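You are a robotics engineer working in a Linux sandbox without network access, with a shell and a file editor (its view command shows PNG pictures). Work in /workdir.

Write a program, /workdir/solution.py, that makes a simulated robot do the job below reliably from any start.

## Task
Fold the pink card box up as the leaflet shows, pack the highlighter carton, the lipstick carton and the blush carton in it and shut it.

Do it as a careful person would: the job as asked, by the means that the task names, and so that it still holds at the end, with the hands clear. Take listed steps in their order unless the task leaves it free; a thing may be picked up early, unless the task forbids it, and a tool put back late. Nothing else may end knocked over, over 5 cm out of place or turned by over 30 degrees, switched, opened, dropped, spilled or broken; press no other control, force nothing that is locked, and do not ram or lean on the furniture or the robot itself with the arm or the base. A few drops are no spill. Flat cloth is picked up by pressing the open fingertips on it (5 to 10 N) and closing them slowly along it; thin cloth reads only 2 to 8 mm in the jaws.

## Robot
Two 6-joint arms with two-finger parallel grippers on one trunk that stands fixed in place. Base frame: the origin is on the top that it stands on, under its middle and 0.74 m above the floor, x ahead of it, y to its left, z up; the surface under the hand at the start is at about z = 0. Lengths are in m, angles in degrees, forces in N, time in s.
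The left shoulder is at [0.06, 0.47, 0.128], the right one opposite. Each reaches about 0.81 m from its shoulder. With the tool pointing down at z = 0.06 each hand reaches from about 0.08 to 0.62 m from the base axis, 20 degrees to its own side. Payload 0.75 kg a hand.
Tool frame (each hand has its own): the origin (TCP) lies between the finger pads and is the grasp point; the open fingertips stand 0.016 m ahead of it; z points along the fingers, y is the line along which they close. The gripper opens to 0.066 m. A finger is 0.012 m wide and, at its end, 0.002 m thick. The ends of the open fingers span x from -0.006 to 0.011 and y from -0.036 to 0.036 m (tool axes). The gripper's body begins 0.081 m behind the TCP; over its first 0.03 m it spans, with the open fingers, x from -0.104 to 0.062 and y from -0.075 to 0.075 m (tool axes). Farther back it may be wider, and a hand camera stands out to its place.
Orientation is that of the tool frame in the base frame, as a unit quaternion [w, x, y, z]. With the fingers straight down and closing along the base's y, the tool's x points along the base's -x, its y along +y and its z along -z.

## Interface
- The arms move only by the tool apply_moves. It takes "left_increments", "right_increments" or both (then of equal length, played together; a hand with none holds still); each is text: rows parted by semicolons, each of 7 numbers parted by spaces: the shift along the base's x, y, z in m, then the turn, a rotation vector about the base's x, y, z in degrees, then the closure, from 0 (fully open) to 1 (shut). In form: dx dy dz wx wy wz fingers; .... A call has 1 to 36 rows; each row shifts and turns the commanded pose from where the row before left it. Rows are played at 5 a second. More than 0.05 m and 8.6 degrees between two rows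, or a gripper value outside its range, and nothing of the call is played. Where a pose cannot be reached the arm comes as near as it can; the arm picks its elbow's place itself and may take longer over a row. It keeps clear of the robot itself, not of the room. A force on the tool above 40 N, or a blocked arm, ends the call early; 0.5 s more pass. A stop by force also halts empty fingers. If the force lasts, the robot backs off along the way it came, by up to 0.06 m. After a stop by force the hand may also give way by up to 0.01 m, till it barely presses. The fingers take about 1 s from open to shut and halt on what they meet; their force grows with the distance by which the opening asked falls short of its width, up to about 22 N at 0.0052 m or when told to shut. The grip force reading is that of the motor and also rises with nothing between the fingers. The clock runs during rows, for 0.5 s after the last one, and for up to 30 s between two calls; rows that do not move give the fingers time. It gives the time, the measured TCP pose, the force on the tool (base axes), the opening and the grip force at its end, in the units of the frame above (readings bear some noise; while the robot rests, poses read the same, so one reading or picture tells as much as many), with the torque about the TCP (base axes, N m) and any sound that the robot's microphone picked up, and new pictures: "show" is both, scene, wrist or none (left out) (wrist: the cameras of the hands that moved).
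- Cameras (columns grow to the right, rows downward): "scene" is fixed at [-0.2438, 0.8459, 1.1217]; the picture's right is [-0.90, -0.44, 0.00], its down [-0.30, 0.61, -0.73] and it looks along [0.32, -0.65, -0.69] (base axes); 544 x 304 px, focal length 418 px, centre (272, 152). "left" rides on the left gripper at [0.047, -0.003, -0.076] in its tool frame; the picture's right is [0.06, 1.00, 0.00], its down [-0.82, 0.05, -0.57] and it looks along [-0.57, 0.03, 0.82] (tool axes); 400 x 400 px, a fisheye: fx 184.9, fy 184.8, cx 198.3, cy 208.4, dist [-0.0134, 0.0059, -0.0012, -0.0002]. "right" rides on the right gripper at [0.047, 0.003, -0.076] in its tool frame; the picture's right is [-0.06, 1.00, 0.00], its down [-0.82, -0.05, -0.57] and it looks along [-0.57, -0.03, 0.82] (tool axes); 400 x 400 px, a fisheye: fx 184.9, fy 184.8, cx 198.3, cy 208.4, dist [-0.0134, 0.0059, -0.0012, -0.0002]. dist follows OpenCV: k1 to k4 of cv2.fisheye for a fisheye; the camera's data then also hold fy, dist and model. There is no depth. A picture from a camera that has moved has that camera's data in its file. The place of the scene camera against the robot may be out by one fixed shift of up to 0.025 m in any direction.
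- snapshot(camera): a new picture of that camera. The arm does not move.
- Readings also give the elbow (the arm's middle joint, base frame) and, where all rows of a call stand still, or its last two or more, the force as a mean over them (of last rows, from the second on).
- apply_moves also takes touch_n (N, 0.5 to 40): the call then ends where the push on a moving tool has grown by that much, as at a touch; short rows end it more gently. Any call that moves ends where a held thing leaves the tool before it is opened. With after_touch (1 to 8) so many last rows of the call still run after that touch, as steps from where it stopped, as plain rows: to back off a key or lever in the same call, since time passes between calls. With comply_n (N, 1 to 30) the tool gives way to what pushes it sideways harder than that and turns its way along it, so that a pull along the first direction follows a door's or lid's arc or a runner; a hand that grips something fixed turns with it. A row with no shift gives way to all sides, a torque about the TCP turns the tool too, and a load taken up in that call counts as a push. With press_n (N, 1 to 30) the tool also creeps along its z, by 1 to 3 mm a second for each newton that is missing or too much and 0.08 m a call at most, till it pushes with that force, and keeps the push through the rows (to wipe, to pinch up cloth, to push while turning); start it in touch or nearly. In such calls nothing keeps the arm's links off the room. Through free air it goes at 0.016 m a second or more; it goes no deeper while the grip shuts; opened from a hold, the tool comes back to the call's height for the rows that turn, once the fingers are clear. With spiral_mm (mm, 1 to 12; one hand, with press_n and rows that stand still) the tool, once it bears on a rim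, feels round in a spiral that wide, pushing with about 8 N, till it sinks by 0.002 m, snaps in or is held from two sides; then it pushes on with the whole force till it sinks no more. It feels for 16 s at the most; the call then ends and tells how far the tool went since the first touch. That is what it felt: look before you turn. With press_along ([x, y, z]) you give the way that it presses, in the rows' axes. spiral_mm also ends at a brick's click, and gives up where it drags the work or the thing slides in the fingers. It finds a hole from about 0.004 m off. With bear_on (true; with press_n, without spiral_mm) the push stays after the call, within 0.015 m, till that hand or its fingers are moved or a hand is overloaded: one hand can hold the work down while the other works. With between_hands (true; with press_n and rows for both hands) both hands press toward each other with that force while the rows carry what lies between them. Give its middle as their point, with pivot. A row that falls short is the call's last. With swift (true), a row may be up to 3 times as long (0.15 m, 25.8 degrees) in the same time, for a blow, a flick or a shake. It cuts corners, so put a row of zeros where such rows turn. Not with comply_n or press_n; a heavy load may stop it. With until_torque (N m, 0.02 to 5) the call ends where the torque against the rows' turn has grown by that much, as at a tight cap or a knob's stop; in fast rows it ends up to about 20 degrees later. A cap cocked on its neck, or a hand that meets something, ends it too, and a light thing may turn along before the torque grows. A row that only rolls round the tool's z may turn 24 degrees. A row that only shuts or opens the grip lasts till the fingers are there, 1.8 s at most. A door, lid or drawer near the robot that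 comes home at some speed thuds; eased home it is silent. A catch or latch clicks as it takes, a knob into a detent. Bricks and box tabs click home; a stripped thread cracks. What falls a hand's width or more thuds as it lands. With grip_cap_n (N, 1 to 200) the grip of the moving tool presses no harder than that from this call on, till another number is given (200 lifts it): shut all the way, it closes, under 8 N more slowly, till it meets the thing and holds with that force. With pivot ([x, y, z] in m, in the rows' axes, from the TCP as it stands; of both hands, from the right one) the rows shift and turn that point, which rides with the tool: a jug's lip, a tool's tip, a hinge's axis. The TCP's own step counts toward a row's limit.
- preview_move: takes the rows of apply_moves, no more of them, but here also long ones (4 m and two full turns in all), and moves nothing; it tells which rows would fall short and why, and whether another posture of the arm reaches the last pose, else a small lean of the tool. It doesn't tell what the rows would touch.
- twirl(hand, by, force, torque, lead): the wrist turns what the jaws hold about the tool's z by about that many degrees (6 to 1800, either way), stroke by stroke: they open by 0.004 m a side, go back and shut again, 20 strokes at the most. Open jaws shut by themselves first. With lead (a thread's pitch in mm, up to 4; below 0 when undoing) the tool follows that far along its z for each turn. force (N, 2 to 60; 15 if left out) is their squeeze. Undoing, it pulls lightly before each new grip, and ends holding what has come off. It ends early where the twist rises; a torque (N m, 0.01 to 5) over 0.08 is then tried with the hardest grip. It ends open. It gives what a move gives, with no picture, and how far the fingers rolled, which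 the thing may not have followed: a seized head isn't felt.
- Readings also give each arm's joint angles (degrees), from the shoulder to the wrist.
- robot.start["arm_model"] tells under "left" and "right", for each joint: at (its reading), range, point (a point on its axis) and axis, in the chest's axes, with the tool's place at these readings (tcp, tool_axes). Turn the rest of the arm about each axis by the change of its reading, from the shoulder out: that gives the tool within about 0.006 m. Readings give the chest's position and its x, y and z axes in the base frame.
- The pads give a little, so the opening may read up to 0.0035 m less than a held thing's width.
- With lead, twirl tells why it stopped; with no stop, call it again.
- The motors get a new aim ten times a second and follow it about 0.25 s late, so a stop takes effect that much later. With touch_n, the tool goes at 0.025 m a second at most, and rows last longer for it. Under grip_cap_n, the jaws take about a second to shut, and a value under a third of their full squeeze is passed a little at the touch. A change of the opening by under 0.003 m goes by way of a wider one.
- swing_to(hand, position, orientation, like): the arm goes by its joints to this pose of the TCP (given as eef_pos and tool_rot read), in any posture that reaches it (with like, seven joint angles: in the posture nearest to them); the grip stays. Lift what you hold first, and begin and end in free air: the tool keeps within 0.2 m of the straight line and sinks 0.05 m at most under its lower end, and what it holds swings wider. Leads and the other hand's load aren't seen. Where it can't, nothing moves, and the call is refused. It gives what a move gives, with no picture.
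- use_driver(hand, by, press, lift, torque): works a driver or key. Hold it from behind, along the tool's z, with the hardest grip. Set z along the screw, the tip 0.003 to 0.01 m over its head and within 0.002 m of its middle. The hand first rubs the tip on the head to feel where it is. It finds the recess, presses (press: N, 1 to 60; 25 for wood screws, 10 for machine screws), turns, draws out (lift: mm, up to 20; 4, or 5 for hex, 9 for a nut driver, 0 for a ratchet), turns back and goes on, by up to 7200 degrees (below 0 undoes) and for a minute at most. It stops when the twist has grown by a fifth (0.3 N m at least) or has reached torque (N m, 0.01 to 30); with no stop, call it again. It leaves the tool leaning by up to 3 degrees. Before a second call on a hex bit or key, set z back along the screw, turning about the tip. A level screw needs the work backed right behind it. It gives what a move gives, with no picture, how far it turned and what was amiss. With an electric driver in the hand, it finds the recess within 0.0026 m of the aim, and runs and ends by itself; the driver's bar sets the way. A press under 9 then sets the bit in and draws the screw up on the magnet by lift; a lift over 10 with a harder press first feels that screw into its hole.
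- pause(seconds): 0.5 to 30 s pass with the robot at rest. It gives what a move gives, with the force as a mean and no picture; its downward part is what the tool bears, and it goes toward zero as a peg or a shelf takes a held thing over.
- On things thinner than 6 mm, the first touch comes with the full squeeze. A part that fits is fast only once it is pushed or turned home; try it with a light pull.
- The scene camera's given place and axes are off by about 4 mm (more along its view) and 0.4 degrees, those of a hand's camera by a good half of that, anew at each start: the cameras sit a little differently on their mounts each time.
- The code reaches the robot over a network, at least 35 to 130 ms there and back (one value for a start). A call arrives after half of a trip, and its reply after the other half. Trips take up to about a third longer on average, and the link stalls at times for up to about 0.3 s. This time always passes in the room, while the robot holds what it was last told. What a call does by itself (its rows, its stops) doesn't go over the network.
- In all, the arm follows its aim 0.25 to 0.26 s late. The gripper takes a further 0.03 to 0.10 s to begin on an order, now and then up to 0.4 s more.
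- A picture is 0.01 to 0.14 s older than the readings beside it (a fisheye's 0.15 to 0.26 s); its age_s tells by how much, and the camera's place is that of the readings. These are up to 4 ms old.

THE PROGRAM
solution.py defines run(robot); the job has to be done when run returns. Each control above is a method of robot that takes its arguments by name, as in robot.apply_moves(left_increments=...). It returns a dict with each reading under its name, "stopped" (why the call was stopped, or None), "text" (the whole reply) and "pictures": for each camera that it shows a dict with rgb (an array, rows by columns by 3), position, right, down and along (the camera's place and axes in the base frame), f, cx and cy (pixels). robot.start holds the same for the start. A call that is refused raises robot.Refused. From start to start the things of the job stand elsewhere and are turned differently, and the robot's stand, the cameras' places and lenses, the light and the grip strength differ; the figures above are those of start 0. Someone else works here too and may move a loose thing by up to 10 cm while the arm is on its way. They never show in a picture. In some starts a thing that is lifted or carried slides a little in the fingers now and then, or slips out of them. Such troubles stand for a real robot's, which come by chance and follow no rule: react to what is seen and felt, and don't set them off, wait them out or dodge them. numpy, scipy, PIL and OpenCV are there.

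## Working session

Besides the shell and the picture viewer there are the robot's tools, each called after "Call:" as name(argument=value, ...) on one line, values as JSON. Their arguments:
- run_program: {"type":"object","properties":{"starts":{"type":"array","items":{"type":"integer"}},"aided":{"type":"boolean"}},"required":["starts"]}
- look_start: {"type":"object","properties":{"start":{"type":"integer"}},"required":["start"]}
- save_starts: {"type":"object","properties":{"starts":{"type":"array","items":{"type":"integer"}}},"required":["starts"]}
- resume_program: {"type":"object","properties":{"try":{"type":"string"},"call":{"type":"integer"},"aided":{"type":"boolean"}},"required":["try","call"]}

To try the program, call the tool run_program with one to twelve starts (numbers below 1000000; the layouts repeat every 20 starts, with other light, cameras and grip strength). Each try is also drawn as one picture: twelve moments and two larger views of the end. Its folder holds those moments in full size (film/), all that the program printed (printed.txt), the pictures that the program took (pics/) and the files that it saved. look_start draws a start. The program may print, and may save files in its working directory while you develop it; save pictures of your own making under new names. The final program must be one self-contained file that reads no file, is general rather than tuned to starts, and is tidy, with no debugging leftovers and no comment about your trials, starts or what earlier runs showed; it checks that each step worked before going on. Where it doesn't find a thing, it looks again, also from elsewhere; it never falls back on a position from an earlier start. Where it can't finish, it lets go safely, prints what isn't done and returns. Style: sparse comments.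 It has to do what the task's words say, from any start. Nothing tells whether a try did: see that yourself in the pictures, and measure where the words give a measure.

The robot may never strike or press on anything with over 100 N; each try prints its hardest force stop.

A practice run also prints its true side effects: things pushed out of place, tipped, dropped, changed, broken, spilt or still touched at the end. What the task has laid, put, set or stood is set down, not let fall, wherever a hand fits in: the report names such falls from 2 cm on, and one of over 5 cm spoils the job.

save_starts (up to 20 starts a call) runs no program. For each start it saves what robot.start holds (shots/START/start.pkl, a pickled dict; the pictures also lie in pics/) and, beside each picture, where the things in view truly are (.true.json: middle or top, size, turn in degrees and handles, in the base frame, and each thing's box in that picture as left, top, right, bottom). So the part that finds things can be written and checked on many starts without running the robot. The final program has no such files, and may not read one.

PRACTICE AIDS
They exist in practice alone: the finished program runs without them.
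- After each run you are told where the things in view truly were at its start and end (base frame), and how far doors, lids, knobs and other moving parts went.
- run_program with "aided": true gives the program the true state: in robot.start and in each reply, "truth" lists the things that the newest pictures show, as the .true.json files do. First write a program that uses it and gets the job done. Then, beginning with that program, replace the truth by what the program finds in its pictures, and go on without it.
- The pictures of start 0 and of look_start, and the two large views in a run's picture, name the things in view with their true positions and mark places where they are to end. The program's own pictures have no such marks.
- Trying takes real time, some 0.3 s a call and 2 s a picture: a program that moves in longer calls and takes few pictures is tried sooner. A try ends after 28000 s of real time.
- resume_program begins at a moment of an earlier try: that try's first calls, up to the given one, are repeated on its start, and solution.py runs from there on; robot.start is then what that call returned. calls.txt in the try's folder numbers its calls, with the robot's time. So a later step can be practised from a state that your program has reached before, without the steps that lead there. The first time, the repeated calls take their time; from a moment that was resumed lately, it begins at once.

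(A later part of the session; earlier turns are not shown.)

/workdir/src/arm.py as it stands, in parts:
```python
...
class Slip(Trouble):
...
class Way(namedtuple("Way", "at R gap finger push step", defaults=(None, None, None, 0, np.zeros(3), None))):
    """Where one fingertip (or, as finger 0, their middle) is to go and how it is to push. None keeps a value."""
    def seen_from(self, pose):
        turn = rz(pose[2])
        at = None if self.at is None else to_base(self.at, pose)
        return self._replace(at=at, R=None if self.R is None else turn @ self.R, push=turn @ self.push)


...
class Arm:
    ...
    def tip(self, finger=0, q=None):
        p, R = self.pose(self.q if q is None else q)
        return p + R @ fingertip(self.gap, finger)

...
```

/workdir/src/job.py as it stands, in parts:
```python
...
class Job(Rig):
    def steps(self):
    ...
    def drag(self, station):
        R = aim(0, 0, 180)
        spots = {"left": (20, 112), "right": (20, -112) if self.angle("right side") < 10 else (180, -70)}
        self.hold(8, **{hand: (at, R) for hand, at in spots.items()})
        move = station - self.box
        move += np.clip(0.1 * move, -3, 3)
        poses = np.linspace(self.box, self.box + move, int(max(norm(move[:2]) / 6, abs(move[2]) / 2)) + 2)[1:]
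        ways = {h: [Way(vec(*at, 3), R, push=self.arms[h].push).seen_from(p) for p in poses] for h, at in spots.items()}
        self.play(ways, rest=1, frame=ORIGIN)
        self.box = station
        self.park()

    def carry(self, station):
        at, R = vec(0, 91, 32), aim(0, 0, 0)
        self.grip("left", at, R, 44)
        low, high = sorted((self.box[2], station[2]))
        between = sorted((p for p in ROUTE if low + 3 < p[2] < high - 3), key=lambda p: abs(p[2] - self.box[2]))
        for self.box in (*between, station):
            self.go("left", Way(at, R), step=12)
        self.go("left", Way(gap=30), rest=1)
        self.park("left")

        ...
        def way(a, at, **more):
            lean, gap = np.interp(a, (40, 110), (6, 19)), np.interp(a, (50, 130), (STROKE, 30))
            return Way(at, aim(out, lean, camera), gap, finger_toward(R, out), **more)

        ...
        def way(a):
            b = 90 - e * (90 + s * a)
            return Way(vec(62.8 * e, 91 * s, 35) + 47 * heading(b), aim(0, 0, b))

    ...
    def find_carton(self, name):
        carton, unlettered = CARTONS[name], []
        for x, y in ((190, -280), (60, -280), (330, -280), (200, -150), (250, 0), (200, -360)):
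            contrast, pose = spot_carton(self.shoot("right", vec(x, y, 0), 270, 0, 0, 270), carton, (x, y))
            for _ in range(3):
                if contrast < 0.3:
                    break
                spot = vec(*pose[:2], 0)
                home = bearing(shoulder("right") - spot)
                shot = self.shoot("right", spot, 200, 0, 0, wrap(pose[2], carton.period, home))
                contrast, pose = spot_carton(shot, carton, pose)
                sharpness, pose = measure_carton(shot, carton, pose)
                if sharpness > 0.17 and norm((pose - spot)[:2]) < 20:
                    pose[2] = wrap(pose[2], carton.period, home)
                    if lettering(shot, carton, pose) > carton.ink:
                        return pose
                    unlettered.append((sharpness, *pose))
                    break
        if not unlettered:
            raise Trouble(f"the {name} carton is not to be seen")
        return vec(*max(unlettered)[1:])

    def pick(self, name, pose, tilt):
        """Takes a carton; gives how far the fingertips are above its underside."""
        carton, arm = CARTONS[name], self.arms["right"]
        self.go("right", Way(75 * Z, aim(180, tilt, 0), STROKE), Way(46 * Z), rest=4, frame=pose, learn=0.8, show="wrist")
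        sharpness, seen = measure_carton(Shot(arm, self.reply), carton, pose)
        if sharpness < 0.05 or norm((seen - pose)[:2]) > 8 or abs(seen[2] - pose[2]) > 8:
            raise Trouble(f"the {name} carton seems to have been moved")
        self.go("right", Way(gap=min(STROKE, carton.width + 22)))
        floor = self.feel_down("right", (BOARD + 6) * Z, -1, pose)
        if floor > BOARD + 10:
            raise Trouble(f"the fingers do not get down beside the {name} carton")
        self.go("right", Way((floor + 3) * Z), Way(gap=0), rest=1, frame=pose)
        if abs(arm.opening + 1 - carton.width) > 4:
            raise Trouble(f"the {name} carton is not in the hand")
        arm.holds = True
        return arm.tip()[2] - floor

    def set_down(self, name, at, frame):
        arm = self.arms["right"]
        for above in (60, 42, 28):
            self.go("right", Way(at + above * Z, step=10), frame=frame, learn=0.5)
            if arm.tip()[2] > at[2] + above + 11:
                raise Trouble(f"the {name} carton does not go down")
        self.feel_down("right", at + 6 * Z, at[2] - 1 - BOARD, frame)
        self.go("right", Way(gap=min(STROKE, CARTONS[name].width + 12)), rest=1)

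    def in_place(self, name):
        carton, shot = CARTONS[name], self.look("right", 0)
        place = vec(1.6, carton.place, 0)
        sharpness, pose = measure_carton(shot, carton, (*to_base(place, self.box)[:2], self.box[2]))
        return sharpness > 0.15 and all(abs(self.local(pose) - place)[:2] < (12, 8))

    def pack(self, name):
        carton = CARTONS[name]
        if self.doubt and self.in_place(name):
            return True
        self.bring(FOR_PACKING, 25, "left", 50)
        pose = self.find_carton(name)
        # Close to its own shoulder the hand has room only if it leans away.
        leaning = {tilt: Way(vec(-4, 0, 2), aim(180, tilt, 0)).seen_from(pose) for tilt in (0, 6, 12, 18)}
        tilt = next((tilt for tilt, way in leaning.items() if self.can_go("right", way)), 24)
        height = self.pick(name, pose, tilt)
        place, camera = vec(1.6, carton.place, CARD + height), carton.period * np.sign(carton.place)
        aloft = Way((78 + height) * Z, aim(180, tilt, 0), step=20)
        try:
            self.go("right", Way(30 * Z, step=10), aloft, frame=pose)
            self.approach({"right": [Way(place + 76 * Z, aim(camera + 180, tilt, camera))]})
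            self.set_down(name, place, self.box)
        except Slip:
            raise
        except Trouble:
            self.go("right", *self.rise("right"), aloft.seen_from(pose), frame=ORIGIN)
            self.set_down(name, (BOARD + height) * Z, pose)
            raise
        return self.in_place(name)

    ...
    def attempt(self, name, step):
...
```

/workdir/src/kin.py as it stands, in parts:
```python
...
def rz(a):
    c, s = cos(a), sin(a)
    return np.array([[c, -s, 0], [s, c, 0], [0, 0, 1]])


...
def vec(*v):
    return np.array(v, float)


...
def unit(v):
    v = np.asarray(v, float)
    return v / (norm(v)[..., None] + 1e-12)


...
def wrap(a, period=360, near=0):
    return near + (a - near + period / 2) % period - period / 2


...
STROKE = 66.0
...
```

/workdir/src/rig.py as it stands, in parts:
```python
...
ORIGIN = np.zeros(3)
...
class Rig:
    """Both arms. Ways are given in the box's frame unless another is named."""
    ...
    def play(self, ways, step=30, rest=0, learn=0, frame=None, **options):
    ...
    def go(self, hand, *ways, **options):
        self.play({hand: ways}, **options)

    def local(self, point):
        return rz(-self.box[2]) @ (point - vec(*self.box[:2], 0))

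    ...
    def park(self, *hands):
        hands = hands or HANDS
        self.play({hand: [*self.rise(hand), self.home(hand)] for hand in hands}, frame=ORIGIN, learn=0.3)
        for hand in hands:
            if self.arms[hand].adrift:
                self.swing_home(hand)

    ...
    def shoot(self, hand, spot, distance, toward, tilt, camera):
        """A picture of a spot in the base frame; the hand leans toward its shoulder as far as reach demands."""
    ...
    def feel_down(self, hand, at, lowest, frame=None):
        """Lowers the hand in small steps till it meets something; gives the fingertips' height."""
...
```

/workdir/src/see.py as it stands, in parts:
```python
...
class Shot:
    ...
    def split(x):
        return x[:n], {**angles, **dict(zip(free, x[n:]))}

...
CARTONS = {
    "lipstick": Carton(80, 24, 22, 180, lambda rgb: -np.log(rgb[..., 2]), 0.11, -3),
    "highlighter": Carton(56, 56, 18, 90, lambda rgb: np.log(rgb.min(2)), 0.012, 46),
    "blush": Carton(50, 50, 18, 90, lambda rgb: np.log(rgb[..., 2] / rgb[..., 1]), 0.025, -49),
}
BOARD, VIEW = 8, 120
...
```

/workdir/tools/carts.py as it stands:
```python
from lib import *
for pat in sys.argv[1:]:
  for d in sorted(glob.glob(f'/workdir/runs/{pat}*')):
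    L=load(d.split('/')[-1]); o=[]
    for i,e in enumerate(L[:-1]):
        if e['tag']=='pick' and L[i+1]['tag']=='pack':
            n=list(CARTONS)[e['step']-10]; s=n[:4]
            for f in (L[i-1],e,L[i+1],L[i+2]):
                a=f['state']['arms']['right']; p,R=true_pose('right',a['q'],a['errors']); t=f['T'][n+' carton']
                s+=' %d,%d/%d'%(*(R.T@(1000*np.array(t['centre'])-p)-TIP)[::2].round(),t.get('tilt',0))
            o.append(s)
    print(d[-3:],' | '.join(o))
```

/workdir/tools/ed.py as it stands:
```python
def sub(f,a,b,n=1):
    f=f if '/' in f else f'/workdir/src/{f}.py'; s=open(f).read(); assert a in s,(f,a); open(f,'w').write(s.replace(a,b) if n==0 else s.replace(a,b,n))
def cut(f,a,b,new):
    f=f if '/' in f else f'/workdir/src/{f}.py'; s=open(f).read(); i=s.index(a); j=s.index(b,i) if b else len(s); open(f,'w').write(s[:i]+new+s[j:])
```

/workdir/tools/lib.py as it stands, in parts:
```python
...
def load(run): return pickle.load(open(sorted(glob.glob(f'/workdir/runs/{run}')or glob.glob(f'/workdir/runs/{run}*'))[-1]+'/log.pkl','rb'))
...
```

```bash
cd /workdir; mkdir -p keep; cp -r src keep/src_042
./pr 042_start103 170 | sed -n '/== 1 /,/pry/p' | grep -E 'drag|find_box' | cut -c1-170 | head -14;  ./pr 042_start118 170 | sed -n '/== 1 /,/pry/p' | grep -E 'find_box' | cut -c1-70; ./pr 042_start110 130 | sed -n '/== 11 /,/== 12/p' | grep -E 'high|carton' | cut -c1-130; ./pr 042_start112 130 | sed -n '/== 11 /,/== 12/p' | grep -E 'high|carton' | head -8; ./py tools/carts.py 042
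```

```text
#26 drag |l[4.7 97.8 3.5] e[13. 8.9 0.5] F[1 10 10] |r[39.7 -129.5 3.2] e[-5.2 -0.8 0.2] F[-1 4 4]  pink(166 14 1 -4/0)
  find_box [164.   11.9  -3.7] err [ 0.2 -0.7 -0.2] share 0.96 
#32 drag |l[18.1 113.2 3.6] e[8.2 3.4 0.6] F[5 -6 4] |r[21.1 -112.8 3.3] e[-4.8 0.9 0.3] F[-3 1 11]  
  find_box [163.4  11.6  -3.1] err [ 0.6 -0.  -0.6] share 0.96 
#38 drag |l[19.6 112.6 3.5] e[7.7 2.6 0.5] F[5 -5 6] |r[19.6 -113.1 3.1] e[-5.7 0.5 0.1] F[-2 -3 8]  
  find_box [163.3  11.4  -2.9] err [ 0.5 -0.2 -0.4] share 0.96 
#44 drag |l[20.5 112.5 3.5] e[8.1 2.2 0.5] F[5 -2 8] |r[19.1 -112.1 3. ] e[-5.9 1.3 0. ] F[-5 -4 10]  
  find_box [162.6  10.7  -2.6] err [-0.2  0.1 -0.1] share 0.95 
#50 drag |l[19.9 111.6 3.5] e[6.2 0.7 0.5] F[5 -4 6] |r[19.8 -111.1 3.1] e[-5.2 1.7 0.1] F[-4 -2 10]  
  find_box [162.   10.3  -2.4] err [ 0.2 -0.3  0.1] share 0.96 
  find_box [162.2  10.4  -2.4] err [ 0.4 -0.3  0.1] share 0.95 
  find_box [166.1  10.7  -7. ] err [-0.5 -0.4  0.2] share 0.96 
  find_box [163.9  12.2  -3.2] err [-0.8  0.2 -0. ] share 0.97 
  find_box [163.4  11.3  -2.6] err [-0.3  0.2 -0.4] share 0.97 
  find_box [163.8  11.3  -2.4] err [-0.9  0.2 -0.2] share 0.96 
== 11 packing the highlighter carton t=799
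  spot_carton 0.74 [ 297.3 -324.    10. ]
  spot_carton 0.76 [ 299.2 -323.7   10. ]
  measure_carton 0.72 [ 298.9 -324.8    8. ]
  measure_carton 0.59 [ 298.4 -324.8 -172. ]
#295 pick |r[-330 -119 14] e[1.5 -2.3 3.3] F[0 0 -1] o55.0  high(292 -327 18 -173/0)
#296 pack |r[-330 -118 86] e[1.7 -0.9 1.8] F[0 1 -4] o55.0  high(290 -326 89 -173/0)
While packing the highlighter carton: stopped in row 8 (right hand): the held thing left the tool; the commanded pose is now the m
== 11 packing the highlighter carton t=832
  measure_carton 0.14 [239.2  47.5  65. ]
  spot_carton 0.64 [ 277.7 -236.1   10. ]
  spot_carton 0.66 [ 279.7 -235.8   10. ]
  measure_carton 0.59 [ 279.8 -236.2   10. ]
#308 pick |r[-247 -84 46] e[0.1 -1.3 0.5] F[1 -1 2]  high(219 -157 9 -156/0)
  measure_carton 0.09 [ 245.6 -221.1 -176. ]
While packing the highlighter carton: the highlighter carton seems to have been moved
== 11 packing the highlighter carton t=856
  measure_carton 0.12 [238.5  46.6  65. ]
  spot_carton 0.12 [ 116.2 -364.2   30. ]
  spot_carton 0.10 [ -20.  -200.6   20. ]
  spot_carton 0.10 [ 117.1 -235.3   85. ]
  spot_carton 0.59 [ 224.  -154.2   25. ]
  spot_carton 0.59 [ 224.  -154.2   25. ]
  measure_carton 0.51 [ 224.5 -155.1   25. ]
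  measure_carton 0.41 [ 224.5 -155.1 -155. ]
#329 pick |r[-176.5 -14.1 3.1] e[-0.3 0.1 -0.3] F[1 0 0] o55.0  high(220 -158 10 -156/0)
#330 pack |r[-176 -12 79] e[-0.1 1.9 -2.2] F[0 0 -5] o55.0  high(218 -157 85 -156/0)
#331 pack |r[0 50 84] e[-1.4 3.8 2.7] F[-9 1 -2] o55.0  high(190 28 91 169/1)
#332 set_down |r[1 50 68] e[-0.7 3.6 2.9] F[2 0 2] o55.0  high(190 28 75 169/0)
#333 set_down |r[2 48 48] e[0. 2.3 0.4] F[2 -1 3] o55.0  high(191 29 55 169/0)
#334 set_down |r[2 47 33] e[0.1 0.5 0.1] F[2 0 3] o55.0  high(193 28 41 169/0)
#335 feel_down |r[1 45 12] e[-0.6 -1.1 0.4] F[1 -1 2] o55.0  high(194 28 19 169/0)
#336 feel_down |r[2 45 9] e[-0.1 -0.9 0.4] F[2 0 3] o55.0  high(194 28 17 169/0)
#337 feel_down |r[1.2 45.1 6.2] e[-0.4 -0.9 -0.1] F[2 0 2] o55.0  high(194 28 14 169/0)
#338 feel_down |r[1.2 45. 4.1] e[-0.4 -1. 0.4] F[2 0 6] o55.0  high(194 28 11 169/0)
  measure_carton 0.75 [197.6  30.3  80. ]
== 12 packing the blush carton t=914
== 11 packing the highlighter carton t=795
  spot_carton 0.74 [  28.2 -312.2    5. ]
  spot_carton 0.75 [  28.2 -312.2    5. ]
  measure_carton 0.69 [  27.3 -312.8    7. ]
#300 pick |r[-366 153 42] e[-1.1 -0. -4.2] F[0 0 2]  high(74 -280 17 4/0)
  measure_carton 0.08 [ -11.1 -348.4  -98. ]
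While packing the highlighter carton: the highlighter carton seems to have been moved
== 11 packing the highlighter carton t=814
103 lips 1,-10/0 2,-4/0 1,-3/0 0,-5/0 | high 4,-7/0 6,-4/0 6,-3/0 1,-2/2 | blus -3,-8/0 -2,-3/0 -2,-4/0 1,-4/1
105 lips 1,-10/0 3,-4/0 2,-5/0 3,-4/0 | high -2,-8/0 -1,-5/0 -1,-4/0 4,-5/0 | blus 2,-8/0 2,-4/0 2,-4/0 -2,-4/1
107 lips 1,-11/0 4,-5/0 4,-4/0 5,-5/1 | high 1,-8/0 3,-2/0 3,-3/0 4,-2/1 | blus 3,-9/0 6,-3/0 6,-3/0 4,-3/1
108 lips 2,-10/0 4,-6/0 4,-5/0 5,-5/0 | high -1,-8/0 1,-4/0 0,-2/44 -2,-2/44 | blus -2,-9/0 -3,-7/0 -2,-7/0 1,-7/1
110 lips 2,-10/0 3,-6/0 3,9/1 3,8/1 | high 9,-9/0 10,-4/0 10,-3/0 -17,70/9 | high 6,-9/0 5,-7/0 5,-6/0 2,-7/1 | blus 2,-8/0 4,-2/0 4,-1/0 -1,-3/1
112 lips 1,-10/0 3,-4/0 3,-4/0 4,-5/0 | high -1,-8/0 2,-2/0 2,-3/0 0,-4/1 | blus 1,-8/0 1,-5/0 2,-5/0 3,-6/0
114 lips -1,-11/0 1,-5/0 2,-6/0 -1,-6/0 | high 1,-9/0 3,-6/0 3,-5/0 2,-5/0 | blus -3,-9/0 -1,-4/0 -1,-4/0 5,-4/1
116 lips 2,-10/0 4,-4/0 3,-5/0 1,-6/0 | high 4,-7/0 5,-3/0 5,-3/0 -3,-4/0 | blus -1,-8/0 0,-3/0 0,-3/0 6,-3/1
118 lips -2,-10/0 -1,-7/0 -1,-8/0 -2,-5/1 | high -2,-8/0 -3,-6/0 -2,-6/0 0,-5/0 | blus -1,-9/0 0,-5/0 0,-5/0 2,-5/1
119 lips -2,-10/0 1,-3/0 1,-4/0 1,-4/0 | high -4,-8/0 -1,-3/0 0,-3/0 5,-3/1 | blus -1,-8/0 0,-3/0 0,-3/0 -1,-3/1
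```

```bash
cd /workdir; cat > tools/ends.py <<'E'
from lib import *
for pat in sys.argv[1:]:
  for d in sorted(glob.glob(f'/workdir/runs/{pat}*')):
    L=load(d.split('/')[-1]); T=[e for e in L if e['step']==12][-1]['T']; b=T['pink card box']; o=[]
    for n,c in CARTONS.items():
        t=T[n+' carton']; p=rz(-b['yaw']-90)@(1000*(np.array(t['centre'])-b['centre'])); o.append('%d,%d,%d y%d t%d'%(p[0]-1.6,p[1]-c.place,p[2],wrap(t['yaw']-b['yaw']-90,c.period),t.get('tilt',0)))
    print(d[-3:],' | '.join(o))
E
./py tools/ends.py 042;  ./pr 042_start108 130 | sed -n '/== 11 /,/== 12/p' | grep -E 'pick|pack|down' | cut -c1-130; ./pr 042_start110 130 | sed -n '/== 10 /,/== 11/p' | grep -E 'pick|pack|down' | tail -n +5| cut -c1-110
```

```text
103 -2,0,13 y0 t0 | -1,1,11 y0 t0 | -1,0,11 y0 t0
105 0,0,13 y0 t0 | 0,0,11 y1 t0 | 0,-2,11 y0 t0
107 -5,0,13 y-1 t0 | -1,2,11 y0 t0 | 0,-3,11 y0 t0
108 -4,0,13 y-1 t0 | -3,-6,11 y-3 t0 | 0,2,11 y1 t0
110 1,0,13 y0 t0 | -2,-1,11 y0 t0 | -1,0,11 y0 t0
112 -3,1,13 y-1 t0 | 0,1,11 y-1 t0 | 0,0,11 y0 t0
114 -4,-2,13 y-1 t0 | 0,1,11 y0 t0 | -1,-3,11 y0 t0
116 -2,-1,13 y-1 t0 | -1,1,11 y0 t0 | -1,0,11 y0 t0
118 -2,0,13 y0 t0 | 0,0,11 y0 t0 | 0,-3,11 y0 t0
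119 -3,0,13 y-1 t0 | -1,2,11 y0 t0 | 0,-1,11 y1 t0
== 11 packing the highlighter carton t=791
#290 pick |r[-382 128 42] e[-0.5 0.3 -4.4] F[0 -1 2]  
#291 pick |r[-382 128 42] e[-0.6 0.3 -4. ] F[3 0 -1]  
#292 feel_down |r[-383 128 12] e[-1.1 0.9 -1.9] F[0 0 3]  
#293 feel_down |r[-383 128 10] e[-1. 0.7 -1.3] F[-1 0 3]  
#294 feel_down |r[-383 129 9] e[-0.8 1.8 -0.3] F[-9 0 24]  
#295 pick |r[-379 129 14] e[2.7 1.7 2. ] F[-1 -1 -1] o54.8  high(52 -333 18 10/0)
#296 pack |r[-381 127 84] e[1.2 -0.5 1. ] F[2 -1 -5] o54.8  high(54 -333 86 10/44)
#297 pack |r[3 45 90] e[1.3 -1.1 6.9] F[-8 1 -2] o54.8  high(202 30 92 -100/44)
#298 set_down |r[2 45 73] e[0.3 -0.8 5.8] F[1 1 2] o54.8  high(202 29 75 -100/44)
#299 set_down |r[1 46 53] e[-0.1 0.2 3.2] F[1 0 2] o54.8  high(201 28 54 -100/43)
#300 set_down |r[2 45 37] e[0. -0.9 1.6] F[1 1 1] o54.8  high(202 28 39 -99/44)
#301 feel_down |r[3 45 27] e[1.7 -0.7 13. ] F[-1 0 16] o54.8  lips(250 18 13 -12/0) high(203 30 28 -101/44) pink(246 22 1 79/0)
#302 set_down |r[1 45 14] e[-0.8 -0.7 0.8] F[-2 0 11]  high(207 27 12 -104/0)
== 12 packing the blush carton t=830
#275 feel_down |r[-350 -33 11] e[-0.6 -0.7 -0.3] F[1 0 4]  
#276 feel_down |r[-350 -33 9] e[-0.7 -0.7 -0.2] F[0 1 7]  
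#277 pick |r[-349 -34 13] e[0.3 -1. 1.6] F[0 -1 -1] o23.1  lips(206 -330 19 177/0)
#278 pack |r[-348 -32 84] e[1.7 1.1 1.6] F[0 -2 -4] o23.1  lips(204 -328 75 177/1)
#279 pack |r[2 -4 87] e[0.2 -0.6 4.2] F[-9 2 -2] o23.1  lips(242 21 79 169/1)
#280 set_down |r[1 -3 70] e[-0.2 -0.4 2.8] F[1 0 2] o23.1  lips(241 20 62 169/1)
#281 set_down |r[1 -3 51] e[-0.4 -0.4 2.3] F[2 -1 3] o23.1  lips(241 20 43 169/1)
#282 set_down |r[2 -3 36] e[0.6 0.2 0.9] F[2 -1 2] o23.1  lips(241 21 28 169/0)
#283 feel_down |r[3 -3 20] e[1.2 -0.4 7.2] F[1 0 15] o23.1  lips(242 22 13 169/0)
#284 set_down |r[2 -4 13] e[0.3 -1. -0.5] F[0 0 7]  
== 11 packing the highlighter carton t=799
```

```bash
cd /workdir; cat > /tmp/e.py <<'E'
from ed import *
cut('job','        move = station - self.box\n','    def carry','''        poses = np.linspace(self.box, station, int(max(abs(station - self.box) / (5, 5, 2))) + 2)[1:]
        ways = {h: Way(vec(*self.local(arm.tip())[:2], 3), R, push=arm.push) for h, arm in self.arms.items()}
        self.play({hand: [way.seen_from(pose) for pose in poses] for hand, way in ways.items()}, rest=1, frame=ORIGIN)
        self.box = station
        for _ in range(3):
            lead = {hand: self.local(arm.tip(q=arm.goal)) - self.local(arm.tip()) for hand, arm in self.arms.items()}
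            self.play({hand: [way._replace(at=way.at + lead[hand] * (1, 1, 0))] for hand, way in ways.items()})
        self.park()

''')
sub('job','''                shot = self.shoot("right", spot, 200''','''                if all(abs(self.local(spot)) < (62, 90, 1)) and abs(self.local(spot)[0]) < 18:
                    home = self.box[2] + carton.period
                shot = self.shoot("right", spot, 200''')
sub('job','all(abs(self.local(spot)) < (62, 90, 1)) and abs(self.local(spot)[0]) < 18','all(abs(self.local(spot)[:2]) < (18, 90))')
sub('job','if sharpness < 0.05 or','if sharpness < 0.13 or')
sub('job','''        if self.doubt and self.in_place(name):
            return True
''','')
sub('job','''        self.feel_down("right", at + 6 * Z, at[2] - 1 - BOARD, frame)
        self.go("right", Way(gap=min(STROKE, CARTONS[name].width + 12)), rest=1)
''','''        if self.feel_down("right", at + 6 * Z, at[2] - 1 - BOARD, frame) > at[2] + 8:
            # It has slid or turned in the fingers; a light grip lets it settle flat.
            self.go("right", Way(), Way(at + 2 * Z, step=2), rest=3, frame=frame, grip_cap_n=4)
        self.go("right", Way(gap=min(STROKE, CARTONS[name].width + 12)), rest=1, grip_cap_n=200)
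''')
sub('job','aloft = Way((78 + height)','aloft = Way((81 + height)')
sub('job','place + 76 * Z','place + 79 * Z')
E
./py /tmp/e.py
cat > exp/drops.py <<'E'
def main(job,steps):
    plan=[]; _ap=Rig.approach
    def ap(s,ways):
        a=s.arms['right']
        if a.holds and 'right' in ways and plan:
            d=plan.pop(0); w=ways['right'][0]; p=s.local(a.tip())
            s.go('right',w._replace(at=w.at+d*unit(p-w.at))); s.go('right',Way(gap=min(66,a.opening+8)),rest=2); raise Slip('emulated drop %d'%d)
        return _ap(s,ways)
    Rig.approach=ap
    for st,ds in zip(steps[10:13],DROPS):
        plan[:]=ds; print('RESULT',job.attempt(*st) or job.attempt(*st))
DROPS=([0,30,110],[0,25,110],[0,25,110])
E
./pr 042_start105 60 | grep -B1 '== 10 ' ; ./pr 042_start105 60 | grep -B3 '== 10 ' | head -2
```

```text
== -> True
== 10 packing the lipstick carton t=731
  find_box [240.6  20.3  79.9] err [0.4 0.2 0.4] share 0.97 
#267 park |l[260 26 171] e[0.7 -0.5 0.6] F[-3 -6 1]  
```

```bash
cd /workdir; ./mk && ./py tools/dry.py 3 | grep -v 'NEAR [12][0-9]' | cut -c1-150 | tail -5; ./mk 042_start105:267 drops
```

```text
steps 0 None
#9 shoot |l[242 136 143] ['68 -13 125 -21 37 82; JUMP 15 '] 
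t=901 real 7
steps 10 None
```

Call:
resume_program(try="042_start105", call=267, aided=true)

```text
start 105: the program ran to its end; ended at 1825 s after 465 calls; force stops 0; side effects: highlighter carton was dropped, not set down; blush carton was dropped, not set down; highlighter carton was let fall 6 cm into its place; blush carton was let fall 5 cm into its place; picture: runs/043_start105/film.png
truly, at the start (base frame, m): pink card box middle [0.189, -0.044, 0.001], turned -112.0 degrees; highlighter carton middle [0.047, -0.306, 0.017], turned -84.0 degrees; pink card box inside top [0.191, -0.045, 0.003], turned -112.0 degrees; lipstick carton middle [0.135, -0.306, 0.019], turned -95.0 degrees; blush carton middle [0.223, -0.307, 0.017], turned -98.0 degrees; white wash cloth middle [0.305, -0.492, 0.019], its own corners [[0.377, -0.445, 0.003], [0.37, -0.555, 0.003], [0.236, -0.451, 0.003], [0.378, -0.417, 0.013]], 36% lying open; narrow work board middle [0.135, -0.306, 0.004], turned -90.0 degrees; pink card box right lid wing middle [0.318, -0.213, 0.001], turned to 0.0 degrees (shut 90.0, open 0.0); pink card box right back ear middle [0.229, -0.188, 0.001], turned to 0.0 degrees (shut 90.0, open 0.0); pink card box right side middle [0.145, -0.153, 0.001], turned to -0.0 degrees (shut 90.0, open 0.0); pink card box lid flap middle [0.432, -0.144, 0.001], turned to 0.0 degrees (shut 90.0, open 0.0); pink card box lid middle [0.356, -0.113, 0.001], turned to -0.0 degrees (shut 90.0, open 0.0); pink card box back wall middle [0.275, -0.079, 0.001], turned to -0.0 degrees (shut 90.0, open 0.0); white tray middle [0.125, -0.712, 0.018], turned -90.0 degrees; lilac tray middle [0.44, -0.755, 0.018], turned -90.0 degrees; pink card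 box right front ear middle [0.06, -0.118, 0.001], turned to -0.0 degrees (shut 90.0, open 0.0)
truly, at the end (base frame, m): pink card box middle [0.236, 0.017, 0.001], turned -11.0 degrees; highlighter carton middle [0.194, -0.003, 0.012], turned -101.0 degrees; pink card box inside top [0.237, 0.019, 0.003], turned -11.0 degrees; lipstick carton middle [0.156, 0.015, 0.014], turned -101.0 degrees; blush carton middle [0.26, -0.027, 0.028], turned -10.0 degrees; pink card box lid flap middle [0.284, 0.253, 0.081], turned to 41.4 degrees (shut 90.0, open 0.0); pink card box left lid wing middle [0.184, 0.2, 0.061], turned to 90.1 degrees (shut 90.0, open 0.0); pink card box lid middle [0.27, 0.186, 0.041], turned to -2.4 degrees (shut 90.0, open 0.0); pink card box right lid wing middle [0.355, 0.166, 0.061], turned to 91.2 degrees (shut 90.0, open 0.0); narrow work board middle [0.135, -0.306, 0.004], turned -90.0 degrees; pink card box back wall middle [0.254, 0.106, 0.011], turned to 21.8 degrees (shut 90.0, open 0.0); pink card box left back ear middle [0.187, 0.093, 0.028], turned to 85.4 degrees (shut 90.0, open 0.0); pink card box right back ear middle [0.31, 0.068, 0.027], turned to 86.0 degrees (shut 90.0, open 0.0); white wash cloth middle [0.305, -0.492, 0.019], its own corners [[0.377, -0.445, 0.003], [0.37, -0.555, 0.003], [0.236, -0.451, 0.003], [0.378, -0.417, 0.013]], 36% lying open; pink card box wall top middle [0.224, -0.044, 0.054], turned to 85.1 degrees (shut 90.0, open 0.0); pink card box front wall middle [0.223, -0.047, 0.028], turned to 89.5 degrees (shut 90.0, open 0.0)
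truly, parts that move: pink card box right lid wing turns from 90 (shut) to 0 (open) degrees: 0 at the start, 0 to 172 on the way, 91.2 at the end; pink card box right back ear turns from 90 (shut) to 0 (open) degrees: 0 at the start, -80.4 to 162 on the way, 86 at the end; pink card box right side turns from 90 (shut) to 0 (open) degrees: -0 at the start, -0 to 163.4 on the way, 89.9 at the end; pink card box lid flap turns from 90 (shut) to 0 (open) degrees: 0 at the start, 0 to 94.7 on the way, 41.4 at the end; pink card box lid turns from 90 (shut) to 0 (open) degrees: -0 at the start, -4.7 to 8.6 on the way, -2.4 at the end; pink card box back wall turns from 90 (shut) to 0 (open) degrees: -0 at the start, -1.3 to 84 on the way, 21.8 at the end; pink card box right front ear turns from 90 (shut) to 0 (open) degrees: -0 at the start, -79.8 to 161.3 on the way, 89.6 at the end; pink card box left lid wing turns from 90 (shut) to 0 (open) degrees: 0 at the start, 0 to 172 on the way, 90.1 at the end
```

```bash
cd /workdir; ./pr 043_start105 140 | grep -E '^(==|While|RESULT|t=|Trace|.*Error)| ap |stopped|pink\(' | cut -c1-140 | head -60
```

```text
== 10 packing the lipstick carton t=731
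#278 ap |r[2 -5 93] e[-0. -2. 4.7] F[-9 2 -2] o23.2  lips(241 19 98 -11/0)
#279 ap |r[2 -5 93] e[0.7 -1.7 5.5] F[-1 1 -1]  lips(241 20 14 -6/0)
While packing the lipstick carton: emulated drop 0
== 10 packing the lipstick carton t=764
#304 ap |r[-1 -19 60] e[0.9 -0.9 1.1] F[1 -1 2] o22.8  lips(254 16 68 -10/0)
#305 ap |r[-1 -19 58] e[0.1 -1. -0.4] F[1 0 2]  lips(254 16 14 -12/0)
While packing the lipstick carton: emulated drop 30
== 10 packing the lipstick carton t=821
#328 ap |r[-20 -104 48] e[0.3 -0.6 2.4] F[-8 1 1] o22.8  lips(335 -19 56 -11/0) pink(249 16 43 79/27) bw=29
#329 ap |r[-21 -105 46] e[-0.5 -1.5 0. ] F[-2 1 -1]  lips(339 -20 14 -9/0) pink(273 9 1 79/0) bw=25
While packing the lipstick carton: emulated drop 110
#332 let_go |r[-21 -105 46] e[-0.5 -1.2 0.2] F[-3 1 0]  lips(347 -22 14 -7/0) pink(280 5 1 80/0)
== 10 packing the lipstick carton t=871
#336 ap |l[-1 94 83] e[-1.4 3. 1.1] F[7 4 -2]  
#337 grip |l[-1 94 32] e[-1.3 3.4 0.3] F[-1 -1 3] o1.1  lips(345 -22 14 -7/0) pink(278 5 1 80/0)
#338 carry |l[-1 92 33] e[-0.8 0.7 0.6] F[-8 -4 -1] o1.1  lips(302 -8 14 -8/0) pink(236 20 1 80/0)
#358 pick |r[-16 -72 9] e[1.8 -0.3 3.3] F[1 0 -2] o25.1  lips(303 -5 18 -7/1) pink(228 18 4 83/1)
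#359 pack |r[-18 -72 82] e[-0.5 0.3 -5.4] F[1 0 -5] o25.1  lips(302 -7 90 -7/1) pink(226 16 76 83/1)
#360 ap |r[2 1 88] e[0.7 4.1 0.4] F[-10 2 -3] o25.1  lips(235 26 96 -10/0) pink(160 54 82 80/1)
#361 pack |r[-19 -71 84] e[-0.9 0.6 -3.4] F[7 -2 2] o25.1  lips(302 -8 92 -7/1) pink(226 16 78 83/1)
#362 set_down |r[-18 -72 75] e[-0.3 0.4 0.3] F[1 -1 2] o25.1  lips(302 -7 83 -7/0) pink(226 16 69 83/1)
#363 set_down |r[-18 -71 56] e[-0.2 0.5 -0.3] F[2 0 1] o25.1  lips(302 -7 64 -7/0) pink(226 16 50 83/1)
#364 set_down |r[-18 -72 42] e[0. 0.4 -0.1] F[1 0 1] o25.1  lips(302 -7 50 -7/1) pink(227 17 36 83/1)
#365 feel_down |r[-18 -71 20] e[-0.1 0.5 0.1] F[1 0 2] o25.1  lips(302 -7 28 -7/0) pink(226 17 14 83/1)
#366 feel_down |r[-18 -71 18] e[-0.1 0.5 0.2] F[2 -1 2] o25.1  lips(302 -7 26 -7/0) pink(226 17 12 83/1)
#367 feel_down |r[-18 -71 16] e[0.1 0.5 0.2] F[2 0 2] o25.1  lips(302 -7 24 -7/1) pink(227 17 9 83/1)
#368 feel_down |r[-17 -72 13] e[0.6 0.2 0.2] F[1 -1 1] o25.1  lips(303 -6 21 -7/1) pink(227 18 7 83/1)
#369 feel_down |r[-18 -71 10] e[-0.4 0.5 -0.4] F[0 0 1] o25.1  lips(302 -7 18 -7/0) pink(226 17 4 83/1)
#371 feel_down |r[-17.6 -71.5 6.1] e[0.4 0.5 0.9] F[0 -1 2] o25.1  lips(302 -7 14 -7/0) pink(227 17 1 83/0)
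While packing the lipstick carton: the box seems to have been moved
== 10 packing the lipstick carton t=982
#395 pick |r[-14 -78 9] e[1.6 -0.3 3.3] F[1 0 -2] o25.1  lips(301 -5 17 -7/1) pink(225 19 4 83/1)
#396 pack |r[-16 -78 80] e[-0.6 -0. -6.9] F[0 -1 -4] o25.1  lips(300 -7 88 -7/1) pink(225 17 76 83/1)
#397 ap |r[2 2 81] e[-0. 4.6 -6.7] F[12 -2 0] o25.1  lips(224 21 89 -7/1) pink(148 44 76 83/1)
#398 pack |r[-16 -79 87] e[-0.2 -1.1 -0.4] F[-1 1 1] o25.1  lips(301 -7 95 -7/0) pink(226 17 82 83/0) f=41
#399 set_down |r[-16 -79 74] e[-0.5 -1. -0. ] F[2 -1 2] o25.1  lips(301 -7 82 -7/1) pink(226 17 69 83/1)
#400 set_down |r[-16 -78 55] e[-0.5 -0.4 -1.5] F[1 -2 3] o25.1  lips(301 -7 63 -7/0) pink(225 17 50 83/1)
#401 set_down |r[-16 -77 43] e[-0.3 0.1 0.4] F[1 -1 2] o25.1  lips(300 -7 51 -7/0) pink(224 17 38 83/0)
#402 feel_down |r[-16 -77 19] e[-0.2 0.2 -0.9] F[2 -1 1] o25.1  lips(300 -6 28 -7/0) pink(225 17 14 83/0)
#403 feel_down |r[-15 -77 18] e[0. 0.6 -0. ] F[2 0 2] o25.1  lips(300 -6 26 -7/0) pink(224 18 13 83/0)
#404 feel_down |r[-15 -77 16] e[0.1 0.5 0.2] F[1 -1 2] o25.1  lips(300 -6 23 -7/0) pink(224 18 10 83/0)
#405 feel_down |r[-15 -77 13] e[0.3 0.6 -0. ] F[2 0 1] o25.1  lips(300 -6 21 -7/0) pink(224 18 8 83/0)
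#406 feel_down |r[-16 -77 10] e[-0.2 0.5 -0.8] F[2 -1 1] o25.1  lips(300 -6 17 -7/0) pink(224 18 4 83/1)
#407 feel_down |r[-15.6 -77.1 7.4] e[-0. 0.4 -0.4] F[2 -1 2] o25.1  lips(300 -6 15 -7/0) pink(224 18 2 83/0)
While packing the lipstick carton: the box seems to have been moved
== 10 packing the lipstick carton t=1070
#431 pick |r[-16.5 -76.2 6.9] e[0.6 0.6 1.1] F[3 -1 -2] o25.1  lips(297 -4 16 -7/1) pink(222 20 3 83/1)
#432 pack |r[-18 -77 79] e[-0.9 0.1 -6.2] F[0 0 -4] o25.1  lips(297 -6 88 -7/0) pink(222 18 75 83/1)
#433 ap |r[2 1 80] e[0.1 4.3 -5.6] F[1 0 -2] o25.1  lips(223 23 89 -7/1) pink(147 47 76 83/1)
#434 set_down |r[2 -1 68] e[0.8 2.5 1.5] F[1 0 3] o25.1  lips(224 24 78 -7/1) pink(148 47 64 83/1)
#435 set_down |r[2 -2 49] e[0.5 1.1 0.7] F[2 0 1] o25.1  lips(226 23 59 -7/1) pink(150 47 46 83/1)
#436 set_down |r[2 -2 35] e[0.7 1. 0.1] F[2 0 2] o25.1  lips(226 23 44 -7/1) pink(150 48 31 83/1)
#437 feel_down |r[2 -3 13] e[0.5 0.1 0.6] F[1 -1 2] o25.1  lips(227 23 23 -7/1) pink(151 47 9 83/1)
#438 feel_down |r[1 -3 10] e[-0.3 0.5 0.2] F[1 0 2] o25.1  lips(226 22 20 -7/1) pink(151 46 7 83/1)
#439 feel_down |r[1.4 -2.6 7.9] e[-0.2 0.4 0.4] F[1 -1 2] o25.1  lips(226 22 18 -7/1) pink(151 46 4 83/1)
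#440 feel_down |r[0.8 -2.6 5.1] e[-0.8 0.4 0.1] F[1 0 2] o25.1  lips(226 22 15 -7/1) pink(151 46 2 83/0)
== -> False
== 10 packing the lipstick carton t=1153
#445 ap |l[3 92 83] e[2.5 1. 0.7] F[3 -5 -1]  
```

```bash
cd /workdir; ./pr 043_start105 140 | sed -n '/== 11 /,$p' | grep -E '^(== 1|While|RESULT|t=|Trace|.*Error)| ap .r|stopped' | sed 's/ e\[.*\] F\[[^]]*\]//' | cut -c1-120 | head -44
```

```text
== 11 packing the highlighter carton t=1279
#505 ap |r[0 46 88] o54.7  high(186 31 93 -99/1)
#506 ap |r[2 46 89]  high(187 33 12 -103/0)
While packing the highlighter carton: emulated drop 0
== 11 packing the highlighter carton t=1317
#529 ap |r[-2 56 58] o54.7  high(180 30 63 -100/0)
#530 ap |r[-2 56 57]  high(180 31 12 -100/0)
While packing the highlighter carton: emulated drop 25
== 11 packing the highlighter carton t=1369
#553 ap |r[-43 131 41] o54.7  lips(156 19 38 -6/45) high(97 3 48 -100/1) pink(201 24 65 86/45)
#554 ap |r[-44 131 38]  lips(133 21 19 0/46) high(99 0 45 -98/13) pink(196 25 67 90/46)
While packing the highlighter carton: emulated drop 110
== 11 packing the highlighter carton t=1421
#579 ap |r[2 46 87] o54.7  high(175 27 91 1/179)
RESULT True
== 12 packing the blush carton t=1486
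#598 ap |r[1 -48 89] o49.0  blus(272 26 92 90/1)
#599 ap |r[2 -47 89] ['heard: thud'] blus(272 27 12 90/0)
While packing the blush carton: emulated drop 0
== 12 packing the blush carton t=1523
#622 ap |r[-12 -48 58] o49.0  blus(272 14 63 -89/1)
#623 ap |r[-13 -47 58]  blus(272 13 12 -91/0)
While packing the blush carton: emulated drop 25
== 12 packing the blush carton t=1582
#646 ap |r[-97 -44 38] o49.0  blus(267 -71 46 89/1) lips(149 -26 46 -1/54) high(190 -41 41 -1/123) pink(227 -7 54 
#647 ap |r[-97 -44 38]  blus(260 -53 28 75/90) lips(160 -2 14 -16/0) high(196 -24 12 -16/180) pink(240 -7 1 74/0) 
While packing the blush carton: emulated drop 110
== 12 packing the blush carton t=1642
While packing the blush carton: the blush carton is not to be seen
== 12 packing the blush carton t=1696
While packing the blush carton: the blush carton is not to be seen
== 12 packing the blush carton t=1728
While packing the blush carton: the blush carton is not to be seen
== 12 packing the blush carton t=1761
While packing the blush carton: the blush carton is not to be seen
== 12 packing the blush carton t=1793
While packing the blush carton: the blush carton is not to be seen
RESULT False
t=1825 real 2386
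```

```bash
cd /workdir; ./py - <<'E'
from ed import *
sub('job','if abs(arm.opening + 1 - carton.width) > 4:','if not -5 < arm.opening - carton.width < 0.5:')
E
./mk
```

```text
steps 0 None
```

Call:
run_program(starts=[200,201,202,203,204,206,208,209,211,213,215,217], aided=true)

```text
start 200: the program ran to its end; ended at 974 s after 389 calls; force stops 0; side effects: none; picture: runs/044_start200/film.png
truly, at the start (base frame, m): pink card box middle [0.155, -0.057, 0.001], turned -113.0 degrees; highlighter carton middle [0.01, -0.301, 0.017], turned -92.0 degrees; pink card box inside top [0.157, -0.058, 0.003], turned -113.0 degrees; lipstick carton middle [0.097, -0.313, 0.019], turned -103.0 degrees; blush carton middle [0.184, -0.325, 0.017], turned -106.0 degrees; pink card box left back ear middle [0.285, 0.015, 0.001], turned to 0.0 degrees (shut 90.0, open 0.0); white wash cloth middle [0.305, -0.492, 0.019], its own corners [[0.377, -0.445, 0.003], [0.37, -0.555, 0.003], [0.236, -0.451, 0.003], [0.378, -0.417, 0.013]], 36% lying open; pink card box left lid wing middle [0.365, -0.03, 0.001], turned to 0.0 degrees (shut 90.0, open 0.0); pink card box back wall middle [0.24, -0.093, 0.001], turned to -0.0 degrees (shut 90.0, open 0.0); pink card box left side middle [0.201, 0.051, 0.001], turned to -0.0 degrees (shut 90.0, open 0.0); pink card box lid middle [0.32, -0.127, 0.001], turned to -0.0 degrees (shut 90.0, open 0.0); pink card box lid flap middle [0.397, -0.16, 0.001], turned to 0.0 degrees (shut 90.0, open 0.0); pink card box left front ear middle [0.116, 0.087, 0.001], turned to -0.0 degrees (shut 90.0, open 0.0); pink card box right back ear middle [0.193, -0.201, 0.001], turned to 0.0 degrees (shut 90.0, open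 0.0); pink card box front wall middle [0.07, -0.021, 0.001], turned to -0.0 degrees (shut 90.0, open 0.0); pink card box right lid wing middle [0.282, -0.227, 0.001], turned to 0.0 degrees (shut 90.0, open 0.0)
truly, at the end (base frame, m): pink card box inside top [0.245, 0.026, 0.003], turned -9.0 degrees; pink card box back wall middle [0.256, 0.09, 0.028], turned to 87.7 degrees (shut 90.0, open 0.0); narrow work board middle [0.097, -0.312, 0.004], turned -98.0 degrees; pink card box wall top middle [0.235, -0.037, 0.054], turned to 84.8 degrees (shut 90.0, open 0.0); white wash cloth middle [0.305, -0.492, 0.019], its own corners [[0.377, -0.445, 0.003], [0.37, -0.555, 0.003], [0.236, -0.451, 0.003], [0.378, -0.417, 0.013]], 36% lying open; pink card box lid middle [0.246, 0.031, 0.052], turned to 93.4 degrees (shut 90.0, open 0.0); pink card box front wall middle [0.234, -0.04, 0.028], turned to 89.5 degrees (shut 90.0, open 0.0); pink card box inner wall middle [0.235, -0.034, 0.028], turned to 94.4 degrees (shut 90.0, open 0.0); pink card box lid flap middle [0.236, -0.03, 0.029], turned to 86.4 degrees (shut 90.0, open 0.0); pink card box left lid wing middle [0.159, 0.043, 0.033], turned to 89.8 degrees (shut 90.0, open 0.0); pink card box left side middle [0.155, 0.04, 0.028], turned to 89.7 degrees (shut 90.0, open 0.0); pink card box right side middle [0.335, 0.01, 0.028], turned to 89.5 degrees (shut 90.0, open 0.0); box leaflet middle [0.58, -0.009, 0.133], turned -84.0 degrees
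truly, parts that move: pink card box left back ear turns from 90 (shut) to 0 (open) degrees: 0 at the start, -80.4 to 161.7 on the way, 89.5 at the end; pink card box left lid wing turns from 90 (shut) to 0 (open) degrees: 0 at the start, 0 to 172 on the way, 89.8 at the end; pink card box back wall turns from 90 (shut) to 0 (open) degrees: -0 at the start, -1.3 to 87.7 on the way, 87.7 at the end; pink card box left side turns from 90 (shut) to 0 (open) degrees: -0 at the start, -0 to 163.5 on the way, 89.7 at the end; pink card box lid turns from 90 (shut) to 0 (open) degrees: -0 at the start, -0.5 to 93.5 on the way, 93.4 at the end; pink card box lid flap turns from 90 (shut) to 0 (open) degrees: 0 at the start, 0 to 105.5 on the way, 86.4 at the end; pink card box left front ear turns from 90 (shut) to 0 (open) degrees: -0 at the start, -79.6 to 162.5 on the way, 89.6 at the end; pink card box right back ear turns from 90 (shut) to 0 (open) degrees: 0 at the start, -80.4 to 162.1 on the way, 89.5 at the end

start 201: the program ran to its end; ended at 946 s after 371 calls; force stops 0; side effects: none; picture: runs/044_start201/film.png
truly, at the start (base frame, m): pink card box middle [0.165, -0.074, 0.001], turned -75.0 degrees; highlighter carton middle [0.281, -0.303, 0.017], turned 101.0 degrees; pink card box inside top [0.167, -0.074, 0.003], turned -75.0 degrees; lipstick carton middle [0.193, -0.311, 0.019], turned 90.0 degrees; blush carton middle [0.105, -0.319, 0.017], turned 87.0 degrees; white wash cloth middle [0.305, -0.492, 0.019], its own corners [[0.377, -0.445, 0.003], [0.37, -0.555, 0.003], [0.236, -0.451, 0.003], [0.378, -0.417, 0.013]], 36% lying open; narrow work board middle [0.193, -0.311, 0.004], turned 95.0 degrees; pink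 card box right back ear middle [0.284, -0.164, 0.001], turned to 0.0 degrees (shut 90.0, open 0.0); pink card box right side middle [0.196, -0.188, 0.001], turned to -0.0 degrees (shut 90.0, open 0.0); pink card box right lid wing middle [0.369, -0.13, 0.001], turned to 0.0 degrees (shut 90.0, open 0.0); pink card box right front ear middle [0.107, -0.212, 0.001], turned to -0.0 degrees (shut 90.0, open 0.0); pink card box back wall middle [0.254, -0.051, 0.001], turned to -0.0 degrees (shut 90.0, open 0.0); pink card box lid middle [0.339, -0.028, 0.001], turned to -0.0 degrees (shut 90.0, open 0.0)
truly, at the end (base frame, m): pink card box inside top [0.241, 0.022, 0.003], turned -10.0 degrees; narrow work board middle [0.193, -0.311, 0.004], turned 95.0 degrees; pink card box back wall middle [0.252, 0.086, 0.028], turned to 87.7 degrees (shut 90.0, open 0.0); white wash cloth middle [0.305, -0.492, 0.019], its own corners [[0.377, -0.445, 0.003], [0.37, -0.555, 0.003], [0.236, -0.451, 0.003], [0.378, -0.417, 0.013]], 36% lying open; pink card box wall top middle [0.231, -0.042, 0.054], turned to 84.3 degrees (shut 90.0, open 0.0); pink card box lid middle [0.242, 0.027, 0.053], turned to 93.0 degrees (shut 90.0, open 0.0); pink card box front wall middle [0.23, -0.044, 0.028], turned to 89.5 degrees (shut 90.0, open 0.0); pink card box inner wall middle [0.231, -0.038, 0.029], turned to 94.9 degrees (shut 90.0, open 0.0); pink card box lid flap middle [0.232, -0.034, 0.03], turned to 86.8 degrees (shut 90.0, open 0.0); pink card box left lid wing middle [0.155, 0.039, 0.033], turned to 89.1 degrees (shut 90.0, open 0.0); pink card box left side middle [0.151, 0.036, 0.028], turned to 89.9 degrees (shut 90.0, open 0.0); pink card box right side middle [0.331,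 0.005, 0.028], turned to 89.4 degrees (shut 90.0, open 0.0); box leaflet middle [0.589, 0.019, 0.133], turned -94.0 degrees
truly, parts that move: pink card box right back ear turns from 90 (shut) to 0 (open) degrees: 0 at the start, -80.4 to 162.6 on the way, 89.5 at the end; pink card box right side turns from 90 (shut) to 0 (open) degrees: -0 at the start, -0 to 163.4 on the way, 89.4 at the end; pink card box right lid wing turns from 90 (shut) to 0 (open) degrees: 0 at the start, 0 to 172 on the way, 90.5 at the end; pink card box right front ear turns from 90 (shut) to 0 (open) degrees: -0 at the start, -79.6 to 162.9 on the way, 89.6 at the end; pink card box back wall turns from 90 (shut) to 0 (open) degrees: -0 at the start, -1.3 to 87.7 on the way, 87.7 at the end; pink card box lid turns from 90 (shut) to 0 (open) degrees: -0 at the start, -2.7 to 93 on the way, 93 at the end; pink card box front wall turns from 90 (shut) to 0 (open) degrees: -0 at the start, -0.1 to 90.5 on the way, 89.5 at the end; pink card box wall top turns from 90 (shut) to 0 (open) degrees: -0 at the start, -0 to 98.7 on the way, 84.3 at the end

start 202: the program ran to its end; ended at 946 s after 373 calls; force stops 0; side effects: none; picture: runs/044_start202/film.png
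truly, at the start (base frame, m): pink card box middle [0.192, -0.033, 0.001], turned -98.0 degrees; highlighter carton middle [0.066, -0.263, 0.017], turned -83.0 degrees; pink card box inside top [0.194, -0.034, 0.003], turned -98.0 degrees; lipstick carton middle [0.154, -0.261, 0.019], turned -94.0 degrees; blush carton middle [0.242, -0.259, 0.017], turned -97.0 degrees; white wash cloth middle [0.305, -0.442, 0.019], its own corners [[0.378, -0.394, 0.003], [0.371, -0.505, 0.003], [0.236, -0.401, 0.003], [0.378, -0.367, 0.013]], 36% lying open; narrow work board middle [0.154, -0.261, 0.004], turned -89.0 degrees; pink card box right back ear middle [0.266, -0.162, 0.001], turned to 0.0 degrees (shut 90.0, open 0.0); pink card box right lid wing middle [0.358, -0.165, 0.001], turned to 0.0 degrees (shut 90.0, open 0.0); pink card box right side middle [0.176, -0.15, 0.001], turned to -0.0 degrees (shut 90.0, open 0.0); white tray middle [0.125, -0.662, 0.018], turned -90.0 degrees; pink card box right front ear middle [0.085, -0.137, 0.001], turned to -0.0 degrees (shut 90.0, open 0.0); lilac tray middle [0.44, -0.705, 0.018], turned -90.0 degrees
truly, at the end (base frame, m): pink card box inside top [0.243, 0.022, 0.003], turned -10.0 degrees; narrow work board middle [0.154, -0.261, 0.004], turned -89.0 degrees; white wash cloth middle [0.305, -0.442, 0.019], its own corners [[0.378, -0.394, 0.003], [0.371, -0.505, 0.003], [0.236, -0.401, 0.003], [0.378, -0.367, 0.013]], 36% lying open; pink card box back wall middle [0.254, 0.086, 0.028], turned to 87.7 degrees (shut 90.0, open 0.0); pink card box wall top middle [0.232, -0.042, 0.054], turned to 83.0 degrees (shut 90.0, open 0.0); pink card box lid middle [0.243, 0.026, 0.053], turned to 92.6 degrees (shut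 90.0, open 0.0); pink card box front wall middle [0.231, -0.045, 0.028], turned to 89.5 degrees (shut 90.0, open 0.0); pink card box inner wall middle [0.232, -0.039, 0.029], turned to 96.1 degrees (shut 90.0, open 0.0); pink card box lid flap middle [0.233, -0.035, 0.031], turned to 87.1 degrees (shut 90.0, open 0.0); pink card box left lid wing middle [0.157, 0.038, 0.034], turned to 89.5 degrees (shut 90.0, open 0.0); pink card box left side middle [0.152, 0.036, 0.028], turned to 89.9 degrees (shut 90.0, open 0.0); pink card box right side middle [0.333, 0.005, 0.028], turned to 89.7 degrees (shut 90.0, open 0.0); box leaflet middle [0.591, -0.028, 0.133], turned -86.0 degrees
truly, parts that move: pink card box right back ear turns from 90 (shut) to 0 (open) degrees: 0 at the start, -80.4 to 161.1 on the way, 89.5 at the end; pink card box right lid wing turns from 90 (shut) to 0 (open) degrees: 0 at the start, 0 to 172 on the way, 90.8 at the end; pink card box right side turns from 90 (shut) to 0 (open) degrees: -0 at the start, -0 to 163.3 on the way, 89.7 at the end; pink card box right front ear turns from 90 (shut) to 0 (open) degrees: -0 at the start, -79.1 to 162.8 on the way, 89.6 at the end; pink card box back wall turns from 90 (shut) to 0 (open) degrees: -0 at the start, -1.2 to 87.7 on the way, 87.7 at the end; pink card box lid turns from 90 (shut) to 0 (open) degrees: -0 at the start, -4.6 to 92.6 on the way, 92.6 at the end; pink card box lid flap turns from 90 (shut) to 0 (open) degrees: 0 at the start, 0 to 103.5 on the way, 87.1 at the end; pink card box front wall turns from 90 (shut) to 0 (open) degrees: -0 at the start, -0.1 to 90.5 on the way, 89.5 at the end

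start 203: the program ran to its end; ended at 933 s after 366 calls; force stops 0; side effects: none; picture: runs/044_start203/film.png
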